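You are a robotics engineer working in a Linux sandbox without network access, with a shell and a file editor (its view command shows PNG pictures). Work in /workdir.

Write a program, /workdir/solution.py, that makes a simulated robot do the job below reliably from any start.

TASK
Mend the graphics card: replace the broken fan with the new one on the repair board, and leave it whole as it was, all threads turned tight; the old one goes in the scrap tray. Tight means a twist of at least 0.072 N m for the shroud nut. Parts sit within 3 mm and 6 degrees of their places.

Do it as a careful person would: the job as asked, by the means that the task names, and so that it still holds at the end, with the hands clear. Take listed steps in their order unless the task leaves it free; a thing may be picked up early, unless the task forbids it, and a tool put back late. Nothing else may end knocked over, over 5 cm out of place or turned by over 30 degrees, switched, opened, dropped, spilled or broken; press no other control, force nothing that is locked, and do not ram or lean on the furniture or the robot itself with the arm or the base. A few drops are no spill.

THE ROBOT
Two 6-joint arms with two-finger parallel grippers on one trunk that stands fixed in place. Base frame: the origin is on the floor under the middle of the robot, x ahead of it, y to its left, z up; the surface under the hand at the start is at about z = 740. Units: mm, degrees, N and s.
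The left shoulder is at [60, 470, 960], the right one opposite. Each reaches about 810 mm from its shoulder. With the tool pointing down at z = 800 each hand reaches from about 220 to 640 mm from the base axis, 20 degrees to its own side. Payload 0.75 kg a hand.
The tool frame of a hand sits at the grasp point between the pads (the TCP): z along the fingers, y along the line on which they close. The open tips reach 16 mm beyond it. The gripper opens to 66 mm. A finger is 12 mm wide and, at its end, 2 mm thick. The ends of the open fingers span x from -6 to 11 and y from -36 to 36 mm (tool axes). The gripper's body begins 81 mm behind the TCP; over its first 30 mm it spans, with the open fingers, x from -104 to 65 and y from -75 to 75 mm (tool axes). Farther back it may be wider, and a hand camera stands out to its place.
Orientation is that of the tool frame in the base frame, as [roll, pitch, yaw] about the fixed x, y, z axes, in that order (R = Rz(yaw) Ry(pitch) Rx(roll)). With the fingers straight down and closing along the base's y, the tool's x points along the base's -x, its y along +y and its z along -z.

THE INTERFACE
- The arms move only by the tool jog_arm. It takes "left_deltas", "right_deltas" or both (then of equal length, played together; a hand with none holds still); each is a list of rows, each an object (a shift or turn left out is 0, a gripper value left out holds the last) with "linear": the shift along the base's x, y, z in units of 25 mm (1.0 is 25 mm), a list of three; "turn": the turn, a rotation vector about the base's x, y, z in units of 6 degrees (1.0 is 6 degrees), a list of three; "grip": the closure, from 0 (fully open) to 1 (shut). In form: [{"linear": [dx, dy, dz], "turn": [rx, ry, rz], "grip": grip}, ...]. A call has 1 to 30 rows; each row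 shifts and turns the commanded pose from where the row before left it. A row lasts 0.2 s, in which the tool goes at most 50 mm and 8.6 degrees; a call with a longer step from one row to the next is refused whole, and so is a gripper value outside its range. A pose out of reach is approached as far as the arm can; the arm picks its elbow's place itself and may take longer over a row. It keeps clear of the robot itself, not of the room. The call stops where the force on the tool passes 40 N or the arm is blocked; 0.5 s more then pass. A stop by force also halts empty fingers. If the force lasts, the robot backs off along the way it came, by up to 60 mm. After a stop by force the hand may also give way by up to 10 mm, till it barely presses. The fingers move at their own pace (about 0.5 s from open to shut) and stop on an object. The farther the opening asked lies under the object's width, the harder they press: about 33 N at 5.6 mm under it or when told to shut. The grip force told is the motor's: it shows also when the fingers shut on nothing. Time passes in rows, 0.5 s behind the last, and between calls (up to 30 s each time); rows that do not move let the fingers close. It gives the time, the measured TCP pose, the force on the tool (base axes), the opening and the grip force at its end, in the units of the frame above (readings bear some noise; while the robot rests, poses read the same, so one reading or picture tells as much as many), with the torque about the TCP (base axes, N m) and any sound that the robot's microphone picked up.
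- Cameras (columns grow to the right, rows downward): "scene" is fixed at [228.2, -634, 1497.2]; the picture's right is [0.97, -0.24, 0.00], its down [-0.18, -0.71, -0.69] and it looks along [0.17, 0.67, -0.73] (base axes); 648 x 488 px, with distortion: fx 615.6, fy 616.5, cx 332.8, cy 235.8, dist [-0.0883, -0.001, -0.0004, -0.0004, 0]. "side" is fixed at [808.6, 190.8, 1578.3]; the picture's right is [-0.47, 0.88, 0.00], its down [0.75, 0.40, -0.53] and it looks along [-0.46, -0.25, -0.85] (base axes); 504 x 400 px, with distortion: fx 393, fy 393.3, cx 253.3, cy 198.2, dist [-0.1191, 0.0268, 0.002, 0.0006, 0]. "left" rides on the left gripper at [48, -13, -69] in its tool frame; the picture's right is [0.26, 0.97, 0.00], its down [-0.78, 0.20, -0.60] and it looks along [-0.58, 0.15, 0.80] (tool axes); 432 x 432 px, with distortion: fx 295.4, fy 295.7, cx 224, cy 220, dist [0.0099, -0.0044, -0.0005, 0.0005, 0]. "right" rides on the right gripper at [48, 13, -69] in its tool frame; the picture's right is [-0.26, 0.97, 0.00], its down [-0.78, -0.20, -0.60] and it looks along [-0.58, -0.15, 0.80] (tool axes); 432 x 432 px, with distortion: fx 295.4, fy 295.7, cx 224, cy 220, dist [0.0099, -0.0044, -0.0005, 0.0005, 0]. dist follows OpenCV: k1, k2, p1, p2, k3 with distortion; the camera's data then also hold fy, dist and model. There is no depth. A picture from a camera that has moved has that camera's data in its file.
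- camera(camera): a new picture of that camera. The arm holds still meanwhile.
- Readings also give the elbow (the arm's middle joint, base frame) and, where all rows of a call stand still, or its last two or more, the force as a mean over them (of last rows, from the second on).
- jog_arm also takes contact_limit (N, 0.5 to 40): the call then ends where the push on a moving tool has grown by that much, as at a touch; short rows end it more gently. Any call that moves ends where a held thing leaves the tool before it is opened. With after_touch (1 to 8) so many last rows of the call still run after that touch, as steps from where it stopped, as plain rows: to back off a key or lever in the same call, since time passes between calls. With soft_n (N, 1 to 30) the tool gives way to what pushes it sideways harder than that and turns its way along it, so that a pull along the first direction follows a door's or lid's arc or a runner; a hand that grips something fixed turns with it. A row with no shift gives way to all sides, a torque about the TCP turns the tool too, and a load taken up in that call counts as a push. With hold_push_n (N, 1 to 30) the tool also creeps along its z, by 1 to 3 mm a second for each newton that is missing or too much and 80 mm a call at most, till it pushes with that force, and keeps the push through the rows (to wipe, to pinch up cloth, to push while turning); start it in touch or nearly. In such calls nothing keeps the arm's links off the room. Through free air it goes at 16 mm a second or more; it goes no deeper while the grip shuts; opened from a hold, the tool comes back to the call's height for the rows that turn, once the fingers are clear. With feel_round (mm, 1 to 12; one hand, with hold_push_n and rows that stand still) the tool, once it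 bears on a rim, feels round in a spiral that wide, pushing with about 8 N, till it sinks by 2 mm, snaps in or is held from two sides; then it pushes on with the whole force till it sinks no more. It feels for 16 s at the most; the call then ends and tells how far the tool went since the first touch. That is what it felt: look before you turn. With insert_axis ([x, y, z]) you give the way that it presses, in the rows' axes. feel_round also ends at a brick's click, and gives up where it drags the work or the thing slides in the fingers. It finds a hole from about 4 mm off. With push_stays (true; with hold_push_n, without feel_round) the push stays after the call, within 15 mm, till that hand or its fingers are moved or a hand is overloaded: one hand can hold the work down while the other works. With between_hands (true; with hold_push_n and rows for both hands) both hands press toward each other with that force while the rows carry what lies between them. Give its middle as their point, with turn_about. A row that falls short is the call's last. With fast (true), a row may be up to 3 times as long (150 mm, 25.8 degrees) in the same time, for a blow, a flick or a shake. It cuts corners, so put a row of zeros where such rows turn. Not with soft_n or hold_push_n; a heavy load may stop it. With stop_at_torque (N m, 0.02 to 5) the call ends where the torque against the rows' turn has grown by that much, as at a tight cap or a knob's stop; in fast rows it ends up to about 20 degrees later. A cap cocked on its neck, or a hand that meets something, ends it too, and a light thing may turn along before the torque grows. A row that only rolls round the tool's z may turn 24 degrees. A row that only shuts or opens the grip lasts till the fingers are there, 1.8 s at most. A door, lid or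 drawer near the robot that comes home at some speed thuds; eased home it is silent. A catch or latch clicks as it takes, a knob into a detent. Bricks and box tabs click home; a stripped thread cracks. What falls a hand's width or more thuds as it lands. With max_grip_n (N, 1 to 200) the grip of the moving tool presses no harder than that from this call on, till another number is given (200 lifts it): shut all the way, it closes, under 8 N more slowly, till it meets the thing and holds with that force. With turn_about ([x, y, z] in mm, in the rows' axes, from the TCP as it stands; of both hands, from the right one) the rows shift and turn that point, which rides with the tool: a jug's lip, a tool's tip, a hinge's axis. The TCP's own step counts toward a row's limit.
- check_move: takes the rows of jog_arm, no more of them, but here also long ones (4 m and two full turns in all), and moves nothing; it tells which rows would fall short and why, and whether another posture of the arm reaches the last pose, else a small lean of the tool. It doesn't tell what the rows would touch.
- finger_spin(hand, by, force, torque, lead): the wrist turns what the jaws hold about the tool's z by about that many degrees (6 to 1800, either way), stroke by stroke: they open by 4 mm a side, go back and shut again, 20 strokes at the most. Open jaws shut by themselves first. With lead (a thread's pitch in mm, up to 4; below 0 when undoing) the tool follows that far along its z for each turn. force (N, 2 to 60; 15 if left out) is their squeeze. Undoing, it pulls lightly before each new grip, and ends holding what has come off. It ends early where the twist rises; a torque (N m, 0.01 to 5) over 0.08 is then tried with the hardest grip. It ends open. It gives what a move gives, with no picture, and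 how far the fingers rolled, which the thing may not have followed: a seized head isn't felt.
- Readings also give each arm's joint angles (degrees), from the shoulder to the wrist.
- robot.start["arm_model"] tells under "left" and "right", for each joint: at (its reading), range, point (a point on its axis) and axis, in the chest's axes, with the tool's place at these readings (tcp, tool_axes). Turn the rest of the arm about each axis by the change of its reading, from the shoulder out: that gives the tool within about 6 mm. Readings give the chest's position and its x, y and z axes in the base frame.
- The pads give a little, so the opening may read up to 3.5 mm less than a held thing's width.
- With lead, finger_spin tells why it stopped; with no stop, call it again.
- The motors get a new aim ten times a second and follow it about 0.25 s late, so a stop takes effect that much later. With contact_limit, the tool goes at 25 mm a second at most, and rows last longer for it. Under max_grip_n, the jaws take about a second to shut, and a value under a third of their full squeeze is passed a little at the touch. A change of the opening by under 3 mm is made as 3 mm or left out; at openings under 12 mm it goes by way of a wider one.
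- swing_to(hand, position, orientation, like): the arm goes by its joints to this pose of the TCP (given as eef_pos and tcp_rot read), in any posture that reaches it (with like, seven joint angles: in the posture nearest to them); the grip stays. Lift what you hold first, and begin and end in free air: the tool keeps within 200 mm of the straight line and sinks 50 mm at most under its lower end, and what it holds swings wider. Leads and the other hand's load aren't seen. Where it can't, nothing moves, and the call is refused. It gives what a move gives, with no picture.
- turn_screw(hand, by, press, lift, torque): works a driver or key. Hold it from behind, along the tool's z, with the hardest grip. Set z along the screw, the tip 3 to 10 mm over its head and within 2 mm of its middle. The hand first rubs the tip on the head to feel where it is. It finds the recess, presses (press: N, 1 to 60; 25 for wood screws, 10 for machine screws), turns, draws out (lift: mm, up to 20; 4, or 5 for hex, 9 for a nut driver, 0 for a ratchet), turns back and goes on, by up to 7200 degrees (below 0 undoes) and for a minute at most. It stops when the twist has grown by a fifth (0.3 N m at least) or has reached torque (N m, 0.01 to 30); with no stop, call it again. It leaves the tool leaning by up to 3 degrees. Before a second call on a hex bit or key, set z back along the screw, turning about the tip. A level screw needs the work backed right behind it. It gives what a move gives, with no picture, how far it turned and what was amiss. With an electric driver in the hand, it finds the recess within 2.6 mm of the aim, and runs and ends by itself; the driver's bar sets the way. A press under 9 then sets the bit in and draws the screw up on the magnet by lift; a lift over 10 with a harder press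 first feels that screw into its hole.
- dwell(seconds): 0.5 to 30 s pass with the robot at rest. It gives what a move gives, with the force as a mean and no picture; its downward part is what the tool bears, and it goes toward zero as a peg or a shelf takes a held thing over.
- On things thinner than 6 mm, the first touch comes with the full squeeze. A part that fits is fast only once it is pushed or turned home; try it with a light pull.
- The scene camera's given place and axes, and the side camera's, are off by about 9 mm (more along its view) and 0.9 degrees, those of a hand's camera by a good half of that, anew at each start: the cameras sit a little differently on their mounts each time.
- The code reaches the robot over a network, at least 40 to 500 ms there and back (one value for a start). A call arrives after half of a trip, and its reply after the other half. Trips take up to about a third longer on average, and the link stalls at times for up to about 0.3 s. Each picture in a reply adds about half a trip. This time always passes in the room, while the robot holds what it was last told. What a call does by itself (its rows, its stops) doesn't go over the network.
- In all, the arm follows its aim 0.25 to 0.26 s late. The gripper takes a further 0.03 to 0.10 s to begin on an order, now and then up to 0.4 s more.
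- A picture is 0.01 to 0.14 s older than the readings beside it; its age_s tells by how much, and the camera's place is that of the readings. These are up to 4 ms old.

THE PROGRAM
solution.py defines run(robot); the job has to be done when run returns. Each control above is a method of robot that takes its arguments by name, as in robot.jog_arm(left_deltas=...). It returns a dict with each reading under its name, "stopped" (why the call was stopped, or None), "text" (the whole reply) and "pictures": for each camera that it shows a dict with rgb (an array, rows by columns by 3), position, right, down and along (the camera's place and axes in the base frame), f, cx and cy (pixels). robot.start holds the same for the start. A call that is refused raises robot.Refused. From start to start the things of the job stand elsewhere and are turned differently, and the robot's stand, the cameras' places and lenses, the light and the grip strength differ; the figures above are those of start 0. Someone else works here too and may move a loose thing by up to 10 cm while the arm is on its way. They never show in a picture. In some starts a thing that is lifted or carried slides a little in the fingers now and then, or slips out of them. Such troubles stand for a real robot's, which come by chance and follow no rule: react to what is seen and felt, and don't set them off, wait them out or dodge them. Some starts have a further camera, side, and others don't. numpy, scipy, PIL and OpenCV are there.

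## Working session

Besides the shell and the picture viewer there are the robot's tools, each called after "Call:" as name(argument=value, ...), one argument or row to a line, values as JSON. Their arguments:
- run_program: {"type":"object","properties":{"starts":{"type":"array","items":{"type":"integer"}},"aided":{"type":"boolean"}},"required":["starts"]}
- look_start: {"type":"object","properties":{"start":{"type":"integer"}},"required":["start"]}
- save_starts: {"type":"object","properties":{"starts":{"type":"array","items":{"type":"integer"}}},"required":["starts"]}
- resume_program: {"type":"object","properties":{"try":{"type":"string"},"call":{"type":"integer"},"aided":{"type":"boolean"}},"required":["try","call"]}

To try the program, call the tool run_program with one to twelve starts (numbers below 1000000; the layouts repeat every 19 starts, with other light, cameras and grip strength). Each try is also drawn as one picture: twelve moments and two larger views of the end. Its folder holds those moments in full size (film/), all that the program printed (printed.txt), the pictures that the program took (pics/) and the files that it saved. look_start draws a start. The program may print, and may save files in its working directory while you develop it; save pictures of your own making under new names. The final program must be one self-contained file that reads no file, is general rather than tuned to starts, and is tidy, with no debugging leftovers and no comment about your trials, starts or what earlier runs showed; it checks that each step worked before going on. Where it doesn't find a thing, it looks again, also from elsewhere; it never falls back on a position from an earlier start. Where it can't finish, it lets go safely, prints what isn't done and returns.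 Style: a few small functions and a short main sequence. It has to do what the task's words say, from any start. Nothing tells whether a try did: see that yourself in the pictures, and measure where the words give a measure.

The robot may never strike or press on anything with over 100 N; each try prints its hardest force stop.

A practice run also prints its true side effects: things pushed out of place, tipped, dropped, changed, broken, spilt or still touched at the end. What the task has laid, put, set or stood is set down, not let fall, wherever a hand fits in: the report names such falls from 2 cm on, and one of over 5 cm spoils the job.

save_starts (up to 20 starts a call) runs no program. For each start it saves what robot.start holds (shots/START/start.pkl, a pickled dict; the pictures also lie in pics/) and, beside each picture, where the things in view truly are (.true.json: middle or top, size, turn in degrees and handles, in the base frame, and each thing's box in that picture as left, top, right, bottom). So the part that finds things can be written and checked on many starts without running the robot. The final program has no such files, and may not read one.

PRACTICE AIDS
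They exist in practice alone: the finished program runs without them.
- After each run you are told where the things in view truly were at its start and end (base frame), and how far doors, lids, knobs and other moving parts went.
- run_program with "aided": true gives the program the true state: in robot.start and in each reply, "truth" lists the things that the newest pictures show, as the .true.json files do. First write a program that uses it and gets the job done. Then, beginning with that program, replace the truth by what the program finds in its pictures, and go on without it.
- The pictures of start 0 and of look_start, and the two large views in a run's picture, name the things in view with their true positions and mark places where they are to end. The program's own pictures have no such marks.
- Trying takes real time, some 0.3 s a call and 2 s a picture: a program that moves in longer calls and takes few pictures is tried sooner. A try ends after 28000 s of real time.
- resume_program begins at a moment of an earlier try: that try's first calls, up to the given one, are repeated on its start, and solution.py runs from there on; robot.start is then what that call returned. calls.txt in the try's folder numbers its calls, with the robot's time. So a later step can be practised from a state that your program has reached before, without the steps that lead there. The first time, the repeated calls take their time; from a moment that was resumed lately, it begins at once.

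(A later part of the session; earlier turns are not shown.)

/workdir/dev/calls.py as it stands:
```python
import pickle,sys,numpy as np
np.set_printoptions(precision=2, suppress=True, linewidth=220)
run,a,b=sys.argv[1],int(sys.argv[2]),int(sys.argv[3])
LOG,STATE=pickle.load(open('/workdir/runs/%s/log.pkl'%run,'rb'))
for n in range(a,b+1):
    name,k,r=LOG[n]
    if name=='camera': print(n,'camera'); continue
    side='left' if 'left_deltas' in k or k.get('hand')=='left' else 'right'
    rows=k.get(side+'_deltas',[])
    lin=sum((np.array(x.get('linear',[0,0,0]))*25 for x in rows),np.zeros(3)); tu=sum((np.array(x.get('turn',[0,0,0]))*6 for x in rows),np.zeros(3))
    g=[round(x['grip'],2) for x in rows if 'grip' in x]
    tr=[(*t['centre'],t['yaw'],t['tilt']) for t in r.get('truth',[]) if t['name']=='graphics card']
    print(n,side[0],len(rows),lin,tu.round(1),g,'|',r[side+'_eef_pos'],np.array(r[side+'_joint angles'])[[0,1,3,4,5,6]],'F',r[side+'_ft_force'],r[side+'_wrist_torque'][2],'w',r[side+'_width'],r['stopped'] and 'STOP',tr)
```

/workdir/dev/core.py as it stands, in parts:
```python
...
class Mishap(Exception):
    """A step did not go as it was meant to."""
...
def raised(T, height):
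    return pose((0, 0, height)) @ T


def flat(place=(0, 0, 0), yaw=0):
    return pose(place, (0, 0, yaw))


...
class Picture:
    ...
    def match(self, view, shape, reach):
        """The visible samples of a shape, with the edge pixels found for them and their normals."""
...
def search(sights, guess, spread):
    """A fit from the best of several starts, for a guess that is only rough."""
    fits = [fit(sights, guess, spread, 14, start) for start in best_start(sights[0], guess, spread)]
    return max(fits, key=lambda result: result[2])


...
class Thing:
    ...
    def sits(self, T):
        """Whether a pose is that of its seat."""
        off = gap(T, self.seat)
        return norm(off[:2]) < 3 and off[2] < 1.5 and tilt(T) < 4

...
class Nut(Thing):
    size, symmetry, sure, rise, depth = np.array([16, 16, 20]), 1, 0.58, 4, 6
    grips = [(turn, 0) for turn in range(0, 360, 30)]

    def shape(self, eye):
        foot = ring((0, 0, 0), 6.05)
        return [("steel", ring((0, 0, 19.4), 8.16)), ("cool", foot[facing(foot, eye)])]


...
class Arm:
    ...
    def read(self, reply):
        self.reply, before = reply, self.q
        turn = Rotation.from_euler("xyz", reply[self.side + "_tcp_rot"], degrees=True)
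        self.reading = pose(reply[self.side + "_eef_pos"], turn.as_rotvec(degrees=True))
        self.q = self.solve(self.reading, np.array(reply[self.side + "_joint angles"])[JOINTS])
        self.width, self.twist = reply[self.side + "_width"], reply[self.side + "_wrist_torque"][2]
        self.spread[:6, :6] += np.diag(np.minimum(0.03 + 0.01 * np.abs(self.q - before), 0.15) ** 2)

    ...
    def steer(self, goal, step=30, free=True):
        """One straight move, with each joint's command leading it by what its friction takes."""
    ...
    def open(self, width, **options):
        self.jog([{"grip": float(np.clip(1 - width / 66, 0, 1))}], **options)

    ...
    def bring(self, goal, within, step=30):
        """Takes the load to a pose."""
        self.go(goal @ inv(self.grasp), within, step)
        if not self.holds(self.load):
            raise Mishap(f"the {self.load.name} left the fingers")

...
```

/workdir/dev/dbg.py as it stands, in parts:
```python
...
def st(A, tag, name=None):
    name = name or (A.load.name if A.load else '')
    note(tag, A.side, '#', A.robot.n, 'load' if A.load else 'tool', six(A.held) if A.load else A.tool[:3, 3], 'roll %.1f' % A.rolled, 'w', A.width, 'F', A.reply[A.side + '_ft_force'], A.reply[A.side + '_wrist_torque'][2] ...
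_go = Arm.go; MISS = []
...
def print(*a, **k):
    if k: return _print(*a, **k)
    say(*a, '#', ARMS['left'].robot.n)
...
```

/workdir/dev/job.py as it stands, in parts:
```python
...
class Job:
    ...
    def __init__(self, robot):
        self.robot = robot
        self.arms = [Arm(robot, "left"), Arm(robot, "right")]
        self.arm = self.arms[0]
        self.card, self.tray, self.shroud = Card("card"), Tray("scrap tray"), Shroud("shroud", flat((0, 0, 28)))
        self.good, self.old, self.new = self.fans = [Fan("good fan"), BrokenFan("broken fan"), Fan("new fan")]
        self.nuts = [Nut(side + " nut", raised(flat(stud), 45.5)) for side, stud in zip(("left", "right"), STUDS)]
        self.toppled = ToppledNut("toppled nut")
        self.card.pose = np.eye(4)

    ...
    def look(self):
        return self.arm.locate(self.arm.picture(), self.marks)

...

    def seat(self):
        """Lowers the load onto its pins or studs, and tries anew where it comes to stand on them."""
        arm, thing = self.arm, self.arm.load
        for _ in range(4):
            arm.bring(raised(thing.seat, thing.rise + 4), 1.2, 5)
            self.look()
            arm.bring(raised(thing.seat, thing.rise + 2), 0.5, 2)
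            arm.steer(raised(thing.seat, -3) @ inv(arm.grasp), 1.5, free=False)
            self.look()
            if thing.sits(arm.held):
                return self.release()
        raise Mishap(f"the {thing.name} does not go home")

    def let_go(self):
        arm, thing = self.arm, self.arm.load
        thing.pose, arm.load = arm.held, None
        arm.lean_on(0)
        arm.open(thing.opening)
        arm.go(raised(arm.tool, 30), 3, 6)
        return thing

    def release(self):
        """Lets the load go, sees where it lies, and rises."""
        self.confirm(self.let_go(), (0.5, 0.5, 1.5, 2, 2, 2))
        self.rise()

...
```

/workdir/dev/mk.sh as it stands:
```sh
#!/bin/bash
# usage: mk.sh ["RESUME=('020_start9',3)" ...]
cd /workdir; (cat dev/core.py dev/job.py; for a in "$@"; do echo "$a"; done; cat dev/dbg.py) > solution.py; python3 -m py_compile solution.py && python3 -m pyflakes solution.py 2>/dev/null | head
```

```bash
cd /workdir; cat > dev/t34.py <<'E'
import re,sys,glob,ast,numpy as np
for f in sorted(sum((glob.glob('/workdir/runs/%s*/log.txt'%p) for p in sys.argv[1:]),[])):
    L=open(f).read().split('\n'); step=''
    for i,l in enumerate(L):
        if l.startswith('STEP'): step=l
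        if l.startswith('pressed') and 'nut' in step:
            m=re.match(r'pressed (\w+) # (\d+) load \[(.*?)\] roll (\S+) w (\S+) F (\[.*?\]) (\S+) (\[.*\])',l)
            v=np.array(m[3].split(),float)
            if v[2]<30: continue
            tr=ast.literal_eval(m[8])
            locs=[x for x in L[i-8:i+4] if x.startswith('  locate')]
            print(f.split('/')[-2],m[1],step.split()[3],m[2],v[:3],'true z',sorted(t[2]-758 for t in tr),'hits',[x.split()[5] for x in locs], 'dz',[re.search(r'jump \[(.*)\]',x)[1].split()[2] for x in locs])
E
python3 dev/t34.py 021 022
```

```text
021_start0 left left 367 [-0.14 68.83 46.4 ] true z [0, 45] hits ['86', '63', '63', '60', '94'] dz ['-0.33', '0.82', '0.', '0.26', '-0.17']
021_start0 right right 477 [  1.07 -65.73  47.71] true z [41, 48] hits ['90', '60', '59', '57'] dz ['0.12', '0.01', '-0.06', '0.18']
021_start0 right right 484 [  2.27 -67.33  48.11] true z [41, 48] hits ['60', '59', '57', '60', '57'] dz ['0.01', '-0.06', '0.18', '-0.07', '0.13']
021_start0 right right 492 [  0.67 -69.86  45.12] true z [41, 46] hits ['57', '60', '57', '61', '55'] dz ['0.18', '-0.07', '0.13', '-0.15', '-0.13']
021_start0 right right 498 [  0.09 -69.72  44.06] true z [41, 45] hits ['57', '61', '55', '62', '58', '101'] dz ['0.13', '-0.15', '-0.13', '0.05', '-0.27', '0.12']
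021_start11 left left 369 [-0.31 69.48 45.89] true z [0, 45] hits ['90', '64', '66', '62', '96'] dz ['-0.35', '0.69', '0.12', '0.14', '-0.08']
021_start2 right left 371 [-0.47 68.47 46.89] true z [0, 45] hits ['2', '48', '45', '44', '53'] dz ['0.', '-1.1', '0.62', '-0.1', '-0.2']
021_start2 right right 490 [ -0.24 -69.43  44.59] true z [41, 45] hits ['85', '61', '60', '59', '93'] dz ['0.35', '-0.68', '-0.01', '0.28', '-0.16']
021_start4 left left 398 [-0.25 69.61 45.86] true z [0, 45] hits ['83', '63', '62', '61', '99'] dz ['-0.16', '0.26', '0.06', '0.13', '-0.19']
021_start4 left left 426 [-3.000e-02  6.997e+01  4.655e+01] true z [0, 45] hits ['51', '65', '62', '61', '94'] dz ['0.11', '-0.36', '-0.39', '0.43', '0.08']
021_start4 left right 528 [  0.88 -72.7   48.17] true z [41, 48] hits ['22', '51', '50', '46'] dz ['0.', '-0.79', '-0.16', '0.33']
021_start4 left right 540 [  0.95 -70.33  45.45] true z [41, 45] hits ['51', '50', '46', '49', '46', '58'] dz ['-0.79', '-0.16', '0.33', '-0.29', '0.39', '-0.28']
022_start100 left left 371 [-0.31 69.49 44.37] true z [0, 45] hits ['91', '64', '63', '60', '98'] dz ['0.', '0.03', '-0.08', '0.23', '0.05']
022_start100 right right 480 [ -0.45 -69.54  44.2 ] true z [41, 45] hits ['87', '60', '58', '56', '99'] dz ['-0.14', '0.1', '-0.23', '0.11', '-0.06']
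022_start101 right left 362 [-0.31 68.42 44.27] true z [0, 45] hits ['12', '40', '39', '37', '47'] dz ['0.', '-0.61', '-0.26', '0.4', '-0.22']
022_start101 right right 469 [ -0.6  -68.79  45.12] true z [41, 45] hits ['84', '62', '62', '58', '94'] dz ['0.3', '-0.16', '0.31', '-0.05', '-0.21']
022_start102 left left 457 [ 0.23 68.87 44.16] true z [0, 45] hits ['93', '61', '63', '59', '114'] dz ['0.21', '-0.69', '0.54', '-0.02', '-0.01']
022_start102 left right 562 [  0.19 -70.18  48.45] true z [41, 49] hits ['26', '48', '46', '45'] dz ['0.', '-0.22', '-0.13', '0.37']
022_start102 left right 573 [  0.5  -72.34  48.02] true z [41, 48] hits ['48', '46', '45', '46', '43'] dz ['-0.22', '-0.13', '0.37', '-0.14', '0.15']
022_start102 left right 579 [  2.21 -68.96  45.14] true z [41, 45] hits ['45', '46', '43', '45', '44', '54'] dz ['0.37', '-0.14', '0.15', '-0.24', '0.07', '-0.17']
022_start103 right left 366 [-0.25 68.83 44.35] true z [0, 45] hits ['2', '51', '48', '45', '57'] dz ['0.', '-0.77', '0.35', '0.18', '0.53']
022_start103 right right 472 [  0.18 -69.7   44.6 ] true z [41, 45] hits ['84', '62', '62', '58', '98'] dz ['0.45', '-0.58', '0.21', '0.01', '0.16']
022_start104 left left 369 [-0.55 69.84 44.42] true z [0, 45] hits ['91', '63', '61', '61', '98'] dz ['0.', '0.08', '-0.14', '0.08', '-0.16']
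022_start104 right right 478 [  0.2  -69.48  44.39] true z [41, 45] hits ['87', '63', '62', '58', '97'] dz ['-0.16', '-0.02', '-0.19', '0.23', '-0.15']
022_start105 left left 362 [-1.   69.46 44.14] true z [0, 45] hits ['90', '65', '66', '63', '101'] dz ['-0.01', '0.49', '-0.36', '0.2', '0.1']
022_start105 right right 471 [  0.37 -69.58  44.99] true z [41, 45] hits ['68', '62', '62', '58', '96'] dz ['0.11', '-0.61', '0.15', '0.33', '-0.22']
022_start106 left left 366 [ 0.73 69.73 47.58] true z [0, 48] hits ['96', '63', '64', '62'] dz ['-0.01', '0.35', '0.12', '0.2']
022_start106 left left 374 [-0.2  68.73 45.12] true z [0, 45] hits ['63', '64', '62', '61', '60', '111'] dz ['0.35', '0.12', '0.2', '-0.25', '-0.12', '0.18']
022_start106 right right 485 [  1.27 -68.79  44.41] true z [41, 45] hits ['86', '59', '60', '57', '98'] dz ['-0.02', '-0.1', '0.18', '-0.22', '0.26']
022_start107 left left 397 [3.000e-02 6.896e+01 4.427e+01] true z [0, 45] hits ['78', '58', '58', '55', '92'] dz ['0.15', '1.43', '-0.08', '0.26', '-0.09']
022_start107 right right 504 [  0.52 -69.19  43.95] true z [41, 45] hits ['89', '61', '61', '58', '105'] dz ['0.15', '0.16', '-0.01', '-0.16', '0.05']
022_start108 right left 375 [-1.08 68.55 45.75] true z [0, 45] hits ['29', '47', '45', '45', '58'] dz ['0.', '0.77', '-0.03', '-0.12', '0.2']
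022_start108 right right 478 [-2.000e-02 -6.982e+01  4.426e+01] true z [41, 45] hits ['86', '62', '62', '58', '98'] dz ['0.1', '-0.23', '-0.17', '0.11', '0.14']
022_start109 left left 369 [ 0.12 68.97 45.26] true z [0, 45] hits ['93', '65', '65', '61', '99'] dz ['-0.13', '-0.02', '-0.', '0.09', '-0.22']
022_start109 right right 474 [  0.2  -68.76  44.81] true z [42, 46] hits ['93', '60', '59', '59', '99'] dz ['0.29', '-0.73', '-0.14', '-0.25', '0.14']
022_start111 left left 364 [-0.26 67.81 44.95] true z [0, 45] hits ['93', '65', '65', '60', '105'] dz ['-0.01', '0.56', '-0.04', '0.02', '0.79']
022_start111 right right 473 [ -0.4  -67.66  47.87] true z [41, 49] hits ['89', '61', '58', '53'] dz ['0.2', '0.24', '0.38', '-0.35']
022_start111 right right 480 [  0.25 -69.79  43.87] true z [41, 45] hits ['61', '58', '53', '54', '55', '111'] dz ['0.24', '0.38', '-0.35', '-0.15', '-0.13', '0.09']
```

```bash
cd /workdir; python3 dev/calls.py 030_start11 634 648 | cut -c1-190; sed -n 640,646p runs/030_start11/calls.txt
cat > solution.py <<'E'
import numpy as np
def run(robot):
    def show(tag,r):
        print(tag,r['time'],r['left_eef_pos'],r['left_ft_force'],r['stopped'],[l for l in r['text'].split('\n') if not l.startswith(('time','left_','right_','chest','taken','left joints','right joints'))])
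    def truth():
        r=robot.camera(camera='left'); print([(t['centre'],t['tilt']) for t in r['truth'] if t['name']=='shroud nut'])
    show('start',robot.start)
    r=robot.jog_arm(left_deltas=[{}]*2,hold_push_n=8,feel_round=4,insert_axis=[0,0,-1]); show('feel',r); truth()
    r=robot.jog_arm(left_deltas=[{}]*2); show('still',r)
    r=robot.jog_arm(left_deltas=[{}]*2,hold_push_n=8,feel_round=4,insert_axis=[0,0,-1]); show('feel again',r); truth()
    for d in ((0,0,1),(0.2,0,0),(-0.08,0,-0.8)):
        r=robot.jog_arm(left_deltas=[{'linear':list(np.array(d)/4)}]*4); show('move',r)
    truth()
    r=robot.jog_arm(left_deltas=[{}]*2,hold_push_n=8,feel_round=4,insert_axis=[0,0,-1]); show('feel',r); truth()
E
```

```text
634 camera
635 l 3 [-1.85 -4.65  4.47] [-2.8 -0.3  0. ] [] | [300.0, -89.2, 817.3] [ 65.3  57.2  44.1   4.9  70.3 -32.6] F [8.3, -16.4, -0.4] 0.01 w 14.8 None [(289.0, -27.0, 777.0, -90.0, 0)]
636 l 2 [-1.03  0.36  1.44] [-0.1  0.1 -0.1] [] | [298.7, -88.4, 817.2] [ 65.3  56.7  45.    5.1  69.7 -32.8] F [7.4, -17.5, -2.7] -0.02 w 14.8 None [(289.0, -27.0, 777.0, -90.0, 0)]
637 l 2 [ 0.38 -1.42  4.9 ] [-0.3 -0.1 -0.1] [] | [297.8, -88.9, 819.5] [ 65.3  56.5  45.    5.4  69.9 -33.1] F [6.5, -15.1, -3.4] -0.02 w 14.8 None [(289.0, -27.0, 777.0, -90.0, 0)]
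638 camera
639 l 4 [-1.81  5.56 -1.57] [1.4 0.1 0.4] [] | [297.3, -85.0, 820.6] [ 65.3  56.   45.7   4.8  70.4 -32.4] F [8.1, -17.9, -3.9] 0.02 w 14.8 None [(289.0, -27.0, 777.0, -90.0, 0)]
640 l 2 [ -1.53   0.61 -13.66] [ 0.9  0.6 -0.2] [] | [296.7, -84.7, 820.4] [ 65.4  56.   45.8   4.8  70.5 -32.4] F [-2.4, 5.2, 0.2] -0.03 w 14.8 None [(289.0, -27.0, 777.0, -90.0, 0)]
641 l 3 [ 0.83 -2.49 10.06] [-0.9 -0.4  0. ] [] | [296.6, -86.1, 825.3] [ 65.4  56.   44.7   4.8  71.4 -32.3] F [0.0, 1.9, -2.3] -0.02 w 14.8 None [(289.0, -27.0, 777.0, -90.0, 0)]
642 l 3 [ -0.48   3.79 -13.01] [1.1 0.4 0.1] [] | [296.1, -85.8, 821.5] [ 65.4  56.   45.5   4.9  70.6 -32.3] F [0.1, 1.2, 0.9] 0.0 w 14.8 None [(289.0, -27.0, 777.0, -90.0, 0)]
643 l 7 [ 0.55  0.28 -8.83] [ 0.  -0.  -0.1] [] | [296.5, -86.3, 817.2] [ 65.4  56.1  46.2   5.   69.4 -32.5] F [-0.6, 1.3, 6.5] 0.01 w 14.8 None [(289.0, -27.0, 777.0, -90.0, 0)]
644 camera
645 l 5 [ 0.76 -2.69 14.09] [-1.2 -0.4  0.2] [] | [297.0, -85.9, 817.0] [ 65.4  56.   46.3   4.9  69.4 -32.6] F [5.3, -12.4, -0.2] 0.01 w 14.8 None [(289.0, -27.0, 777.0, -90.0, 0)]
646 l 1 [0. 0. 0.] [0. 0. 0.] [0.58] | [296.7, -85.5, 815.2] [ 65.4  56.   46.8   4.9  68.9 -32.4] F [3.9, -7.2, -1.5] -0.03 w 27.7 None [(289.0, -27.0, 777.0, -90.0, 0)]
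647 l 7 [ 1.17 -0.36 37.88] [-0.7 -0.5  0.2] [] | [296.7, -84.9, 842.9] [ 65.4  54.3  44.7   4.7  72.9 -32.3] F [2.0, -3.9, -5.9] 0.0 w 27.7 None [(289.0, -27.0, 777.0, -90.0, 0)]
648 camera
640 844.7 s jog_arm
641 845.9 s jog_arm
642 847.0 s jog_arm
643 849.1 s jog_arm
644 849.2 s camera
645 851.3 s jog_arm
646 852.2 s jog_arm
```

Call:
resume_program(
  try="030_start11",
  call=642,
  aided=true,
)

```text
start 11: the program ran to its end; ended at 892 s after 11 calls; force stops 0; side effects: gpu shroud is still touched; gpu nut1 is still touched; picture: runs/031_start11/film.png
truly, at the start (base frame, mm): fan shroud middle [293.0, -28.0, 783.0], turned -90.0 degrees; fan middle [336.0, 174.0, 754.0], turned -84.0 degrees; fan middle [293.0, -59.0, 780.0], turned -90.0 degrees; shroud nut middle [293.0, 41.0, 799.0], turned -90.0 degrees; shroud nut middle [293.0, -97.0, 799.0], turned -90.0 degrees; broken fan middle [293.0, 3.0, 780.0], turned -90.0 degrees; scrap tray top [353.0, -263.0, 752.0], turned -90.0 degrees; scrap tray middle [353.0, -263.0, 760.0], turned -90.0 degrees; graphics card middle [289.0, -27.0, 777.0], turned -90.0 degrees; repair board middle [313.0, -28.0, 752.0], turned -90.0 degrees; graphics card leaflet middle [613.0, -99.0, 873.0], turned -85.0 degrees
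truly, at the end (base frame, mm): fan shroud middle [294.0, -26.0, 782.0], turned -90.0 degrees; fan middle [293.0, 3.0, 780.0], turned -90.0 degrees; fan middle [293.0, -58.0, 780.0], turned -90.0 degrees; shroud nut middle [293.0, 42.0, 799.0], turned -176.0 degrees; shroud nut middle [293.0, -96.0, 803.0], turned -43.0 degrees; broken fan middle [354.0, -262.0, 758.0], turned -90.0 degrees; scrap tray top [353.0, -263.0, 752.0], turned -90.0 degrees; graphics card middle [289.0, -26.0, 777.0], turned -90.0 degrees; repair board middle [313.0, -28.0, 752.0], turned -90.0 degrees; scrap tray middle [353.0, -263.0, 760.0], turned -90.0 degrees; graphics card leaflet middle [613.0, -99.0, 873.0], turned -85.0 degrees; yellow plug middle [462.0, -727.0, 745.0], turned -90.0 degrees
start 847.0 [296.3, -85.7, 821.7] [-0.7, 2.4, 1.1] None []
feel 853.5 [297.6, -88.6, 805.2] [1.5, -3.1, 3.8] stopped in row 2 (left hand): it sank and bears again, or is held from two sides; the commanded pose is now the measured one ['the left tool went since the first touch: [0.1, -1.2, -8.7]', 'stopped in row 2 (left hand): it sank and bears again, or is held from two sides; the commanded pose is now the measured one']
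[([293.0, 41.0, 799.0], 0), ([293.0, -97.0, 803.0], 0)]
still 854.5 [297.6, -88.6, 805.2] [2.1, -4.3, 3.5] None []
feel again 871.9 [298.3, -89.2, 805.1] [1.0, -14.3, 8.6] None ['the left tool went since the first touch: [0.6, 0.0, -0.2]']
[([293.0, 41.0, 799.0], 0), ([293.0, -97.0, 803.0], 0)]
move 873.4 [297.7, -86.1, 812.3] [1.7, -12.5, -3.5] None []
move 874.8 [300.7, -85.4, 816.3] [-5.2, 0.1, -2.4] None []
move 876.1 [303.0, -87.5, 811.4] [-3.3, -4.6, 5.9] None []
[([293.0, 42.0, 800.0], 2), ([298.0, -96.0, 809.0], 2)]
feel 891.9 [297.6, -87.0, 804.8] [2.2, -4.5, 3.9] stopped in row 2 (left hand): it sank and bears again, or is held from two sides; the commanded pose is now the measured one ['the left tool went since the first touch: [-5.5, 0.2, -6.1]', 'stopped in row 2 (left hand): it sank and bears again, or is held from two sides; the commanded pose is now the measured one']
[([293.0, 42.0, 799.0], 0), ([293.0, -96.0, 803.0], 0)]
```

```bash
cd /workdir; cat > solution.py <<'E'
import numpy as np
def run(robot):
    def show(tag,r):
        print(tag,r['time'],r['left_eef_pos'],r['left_joint angles'],r['left_ft_force'],r['stopped'])
    def truth():
        r=robot.camera(camera='left'); print([(t['centre'],t['tilt']) for t in r['truth'] if t['name'] in ('shroud nut','graphics card')])
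    def move(tag,d,t=(0,0,0),n=4):
        r=robot.jog_arm(left_deltas=[{'linear':list(np.array(d)/25/n),'turn':list(np.array(t)/6/n)}]*n); show(tag,r); return r
    def sway(a):
        p=np.array([296.5-60,-86-470,0]); v=np.cross((0,0,1),p)*np.radians(1)
        for k in (a,-2*a,a): move('sway',v*k,(0,0,k)); truth()
    show('start',robot.start)
    move('press',[0.55,0.28,-8.83],n=7); truth()
    move('relax',[0.76,-2.69,14.09],[-1.2,-0.4,0.2])
    sway(1.5)
    move('up',[0,0,6]); move('aside',[0.7,-1.5,0]); truth()
    move('press',[-0.76,2.69,-20],[1.2,0.4,-0.2],n=10); truth()
    move('relax',[0.76,-2.69,14.09],[-1.2,-0.4,0.2])
    sway(1.5)
E
```

```text
(no output)
```

Call:
resume_program(
  try="030_start11",
  call=642,
  aided=true,
)

```text
start 11: the program ran to its end; ended at 866 s after 21 calls; force stops 0; side effects: gpu nut1 is still touched; picture: runs/032_start11/film.png
truly, at the start (base frame, mm): fan shroud middle [293.0, -28.0, 783.0], turned -90.0 degrees; fan middle [336.0, 174.0, 754.0], turned -84.0 degrees; fan middle [293.0, -59.0, 780.0], turned -90.0 degrees; shroud nut middle [293.0, 41.0, 799.0], turned -90.0 degrees; shroud nut middle [293.0, -97.0, 799.0], turned -90.0 degrees; broken fan middle [293.0, 3.0, 780.0], turned -90.0 degrees; scrap tray top [353.0, -263.0, 752.0], turned -90.0 degrees; scrap tray middle [353.0, -263.0, 760.0], turned -90.0 degrees; graphics card middle [289.0, -27.0, 777.0], turned -90.0 degrees; repair board middle [313.0, -28.0, 752.0], turned -90.0 degrees; graphics card leaflet middle [613.0, -99.0, 873.0], turned -85.0 degrees
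truly, at the end (base frame, mm): fan shroud middle [293.0, -30.0, 786.0], turned -91.0 degrees; fan middle [293.0, 0.0, 782.0], turned -91.0 degrees; fan middle [292.0, -61.0, 785.0], turned -91.0 degrees; shroud nut middle [293.0, 39.0, 800.0], turned -177.0 degrees; shroud nut middle [292.0, -99.0, 810.0], turned -37.0 degrees; broken fan middle [354.0, -263.0, 758.0], turned -90.0 degrees; scrap tray top [353.0, -263.0, 752.0], turned -90.0 degrees; graphics card middle [288.0, -30.0, 781.0], turned -91.0 degrees; repair board middle [313.0, -28.0, 752.0], turned -90.0 degrees; scrap tray middle [353.0, -263.0, 760.0], turned -90.0 degrees; graphics card leaflet middle [613.0, -99.0, 873.0], turned -85.0 degrees; yellow plug middle [462.0, -727.0, 745.0], turned -90.0 degrees
start 847.0 [296.3, -85.7, 821.7] [65.4, 56.0, 0.0, 45.5, 4.9, 70.6, -32.3] [-0.7, 2.4, 1.1] None
press 849.1 [296.9, -87.0, 817.1] [65.4, 56.3, 0.0, 45.8, 5.0, 69.6, -32.4] [-0.4, 0.8, 2.7] None
[([293.0, 41.0, 799.0], 0), ([292.0, -96.0, 806.0], 2), ([289.0, -27.0, 777.0], 0)]
relax 850.8 [297.2, -86.7, 816.7] [65.4, 56.3, 0.0, 45.9, 4.9, 69.5, -32.5] [5.3, -11.2, 0.3] None
sway 852.1 [298.2, -86.6, 815.0] [65.2, 56.3, 0.0, 46.2, 5.1, 69.0, -32.5] [5.1, -16.4, -1.3] None
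[([293.0, 42.0, 799.0], 0), ([294.0, -96.0, 804.0], 3), ([289.0, -26.0, 777.0], 0)]
sway 853.6 [295.6, -86.6, 816.4] [65.7, 56.2, 0.0, 46.0, 4.6, 69.6, -32.3] [-0.9, 6.3, -3.7] None
[([292.0, 42.0, 800.0], 2), ([291.0, -96.0, 806.0], 2), ([288.0, -26.0, 779.0], 2)]
sway 855.0 [296.3, -87.0, 816.0] [65.5, 56.3, 0.0, 46.1, 5.0, 69.3, -32.5] [3.3, -7.0, -2.6] None
[([292.0, 42.0, 800.0], 1), ([292.0, -96.0, 805.0], 1), ([289.0, -27.0, 778.0], 1)]
up 856.5 [296.3, -86.9, 816.2] [65.5, 56.3, 0.0, 46.0, 4.9, 69.4, -32.5] [2.0, -5.0, -4.6] None
aside 857.9 [297.1, -86.6, 820.2] [65.4, 56.3, 0.0, 45.1, 4.8, 70.6, -32.5] [-3.4, 8.5, -2.6] None
[([293.0, 42.0, 800.0], 2), ([292.0, -96.0, 809.0], 2), ([289.0, -27.0, 780.0], 2)]
press 860.5 [297.8, -87.8, 819.9] [65.4, 56.6, 0.0, 44.7, 4.9, 70.5, -32.4] [-7.1, 16.6, 8.2] None
[([293.0, 41.0, 800.0], 2), ([293.0, -97.0, 809.0], 2), ([289.0, -28.0, 780.0], 2)]
relax 862.0 [297.9, -88.2, 819.6] [65.4, 56.6, 0.0, 44.7, 4.9, 70.4, -32.3] [1.8, -4.2, 0.2] None
sway 863.3 [299.0, -88.2, 819.7] [65.2, 56.6, 0.0, 44.8, 5.2, 70.2, -32.4] [-5.0, 6.5, -1.7] None
[([294.0, 41.0, 800.0], 2), ([294.0, -97.0, 809.0], 2), ([290.0, -28.0, 781.0], 2)]
sway 864.9 [296.0, -88.9, 820.2] [65.7, 56.3, 0.0, 45.2, 4.7, 69.9, -32.2] [4.5, -3.0, 2.4] None
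[([293.0, 39.0, 800.0], 2), ([292.0, -98.0, 810.0], 2), ([288.0, -29.0, 781.0], 2)]
sway 866.4 [296.0, -89.3, 820.1] [65.7, 56.4, 0.0, 45.1, 4.7, 69.9, -32.2] [-0.5, 1.0, -1.4] None
[([293.0, 39.0, 800.0], 2), ([292.0, -99.0, 810.0], 2), ([288.0, -30.0, 781.0], 2)]
```

```bash
cd /workdir; python3 - <<'E'
j=open('dev/job.py').read()
def rep(s,a,b):
    assert s.count(a)==1,(s.count(a),a); return s.replace(a,b)
a=j.index('    def seat(self):'); b=j.index('    def let_go(self):')
j=j[:a]+'''    def press(self, goal):
        """Lowers the load with care until it bears on something, and tells the hand's height."""
        arm, thing = self.arm, self.arm.load
        arm.bring(raised(goal, thing.rise + 4), 1.2, 5)
        self.look()
        arm.bring(raised(goal, thing.rise + 2), 0.5, 2)
        arm.steer(raised(goal, -5) @ inv(arm.grasp), 1.5, free=False)
        self.look()
        return arm.reading[2, 3]

    def seat(self):
        """Puts the load on its pins or studs; a nut has to sink below where it stands on top of its stud."""
        thing = self.arm.load
        for _ in range(4):
            top = self.press(flat((4, 0, 0)) @ thing.seat) if thing in self.nuts else np.inf
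            if self.press(thing.seat) < top - 2.2 and thing.sits(self.arm.held):
                return self.release()
        raise Mishap(f"the {thing.name} does not go home")

'''+j[b:]
j=rep(j,'raised(flat(stud), 45.5)','raised(flat(stud), 46)')
open('dev/job.py','w').write(j)
c=open('dev/core.py').read()
c=rep(c,'np.array([16, 16, 20]), 1, 0.58, 4, 6','np.array([16, 16, 20]), 1, 0.58, 3.5, 6')
open('dev/core.py','w').write(c)
d=open('dev/dbg.py').read()
d=rep(d,"'w', A.width, 'F'","'w', A.width, 'z %.1f' % A.reading[2, 3], 'F'")
open('dev/dbg.py','w').write(d)
E
grep -n "nut.seat" dev/job.py; dev/mk.sh; cp dev/core.py dev/core_v5.py; cp dev/job.py dev/job_v5.py
```

```text
302:        self.use(min(self.arms, key=lambda arm: arm.stretch(nut.seat @ arm.grip(nut))))
305:            self.arm.go(downward((*nut.seat[:2, 3], height), self.arm.yaw), within, step)
315:        arm.go(downward((*nut.seat[:2, 3], np.clip(height, 63, 67)), heading(arm.tool)), 0.9, 4)
333:        arm.bring(raised(nut.seat, 8), 2, 3)
335:        if (T - self.shroud.pose)[2] @ (*nut.seat[:2, 3], 0, 1) > 4:
336:            self.set_down(raised(nut.seat, 1))
370:            nut.pose = nut.seat
```

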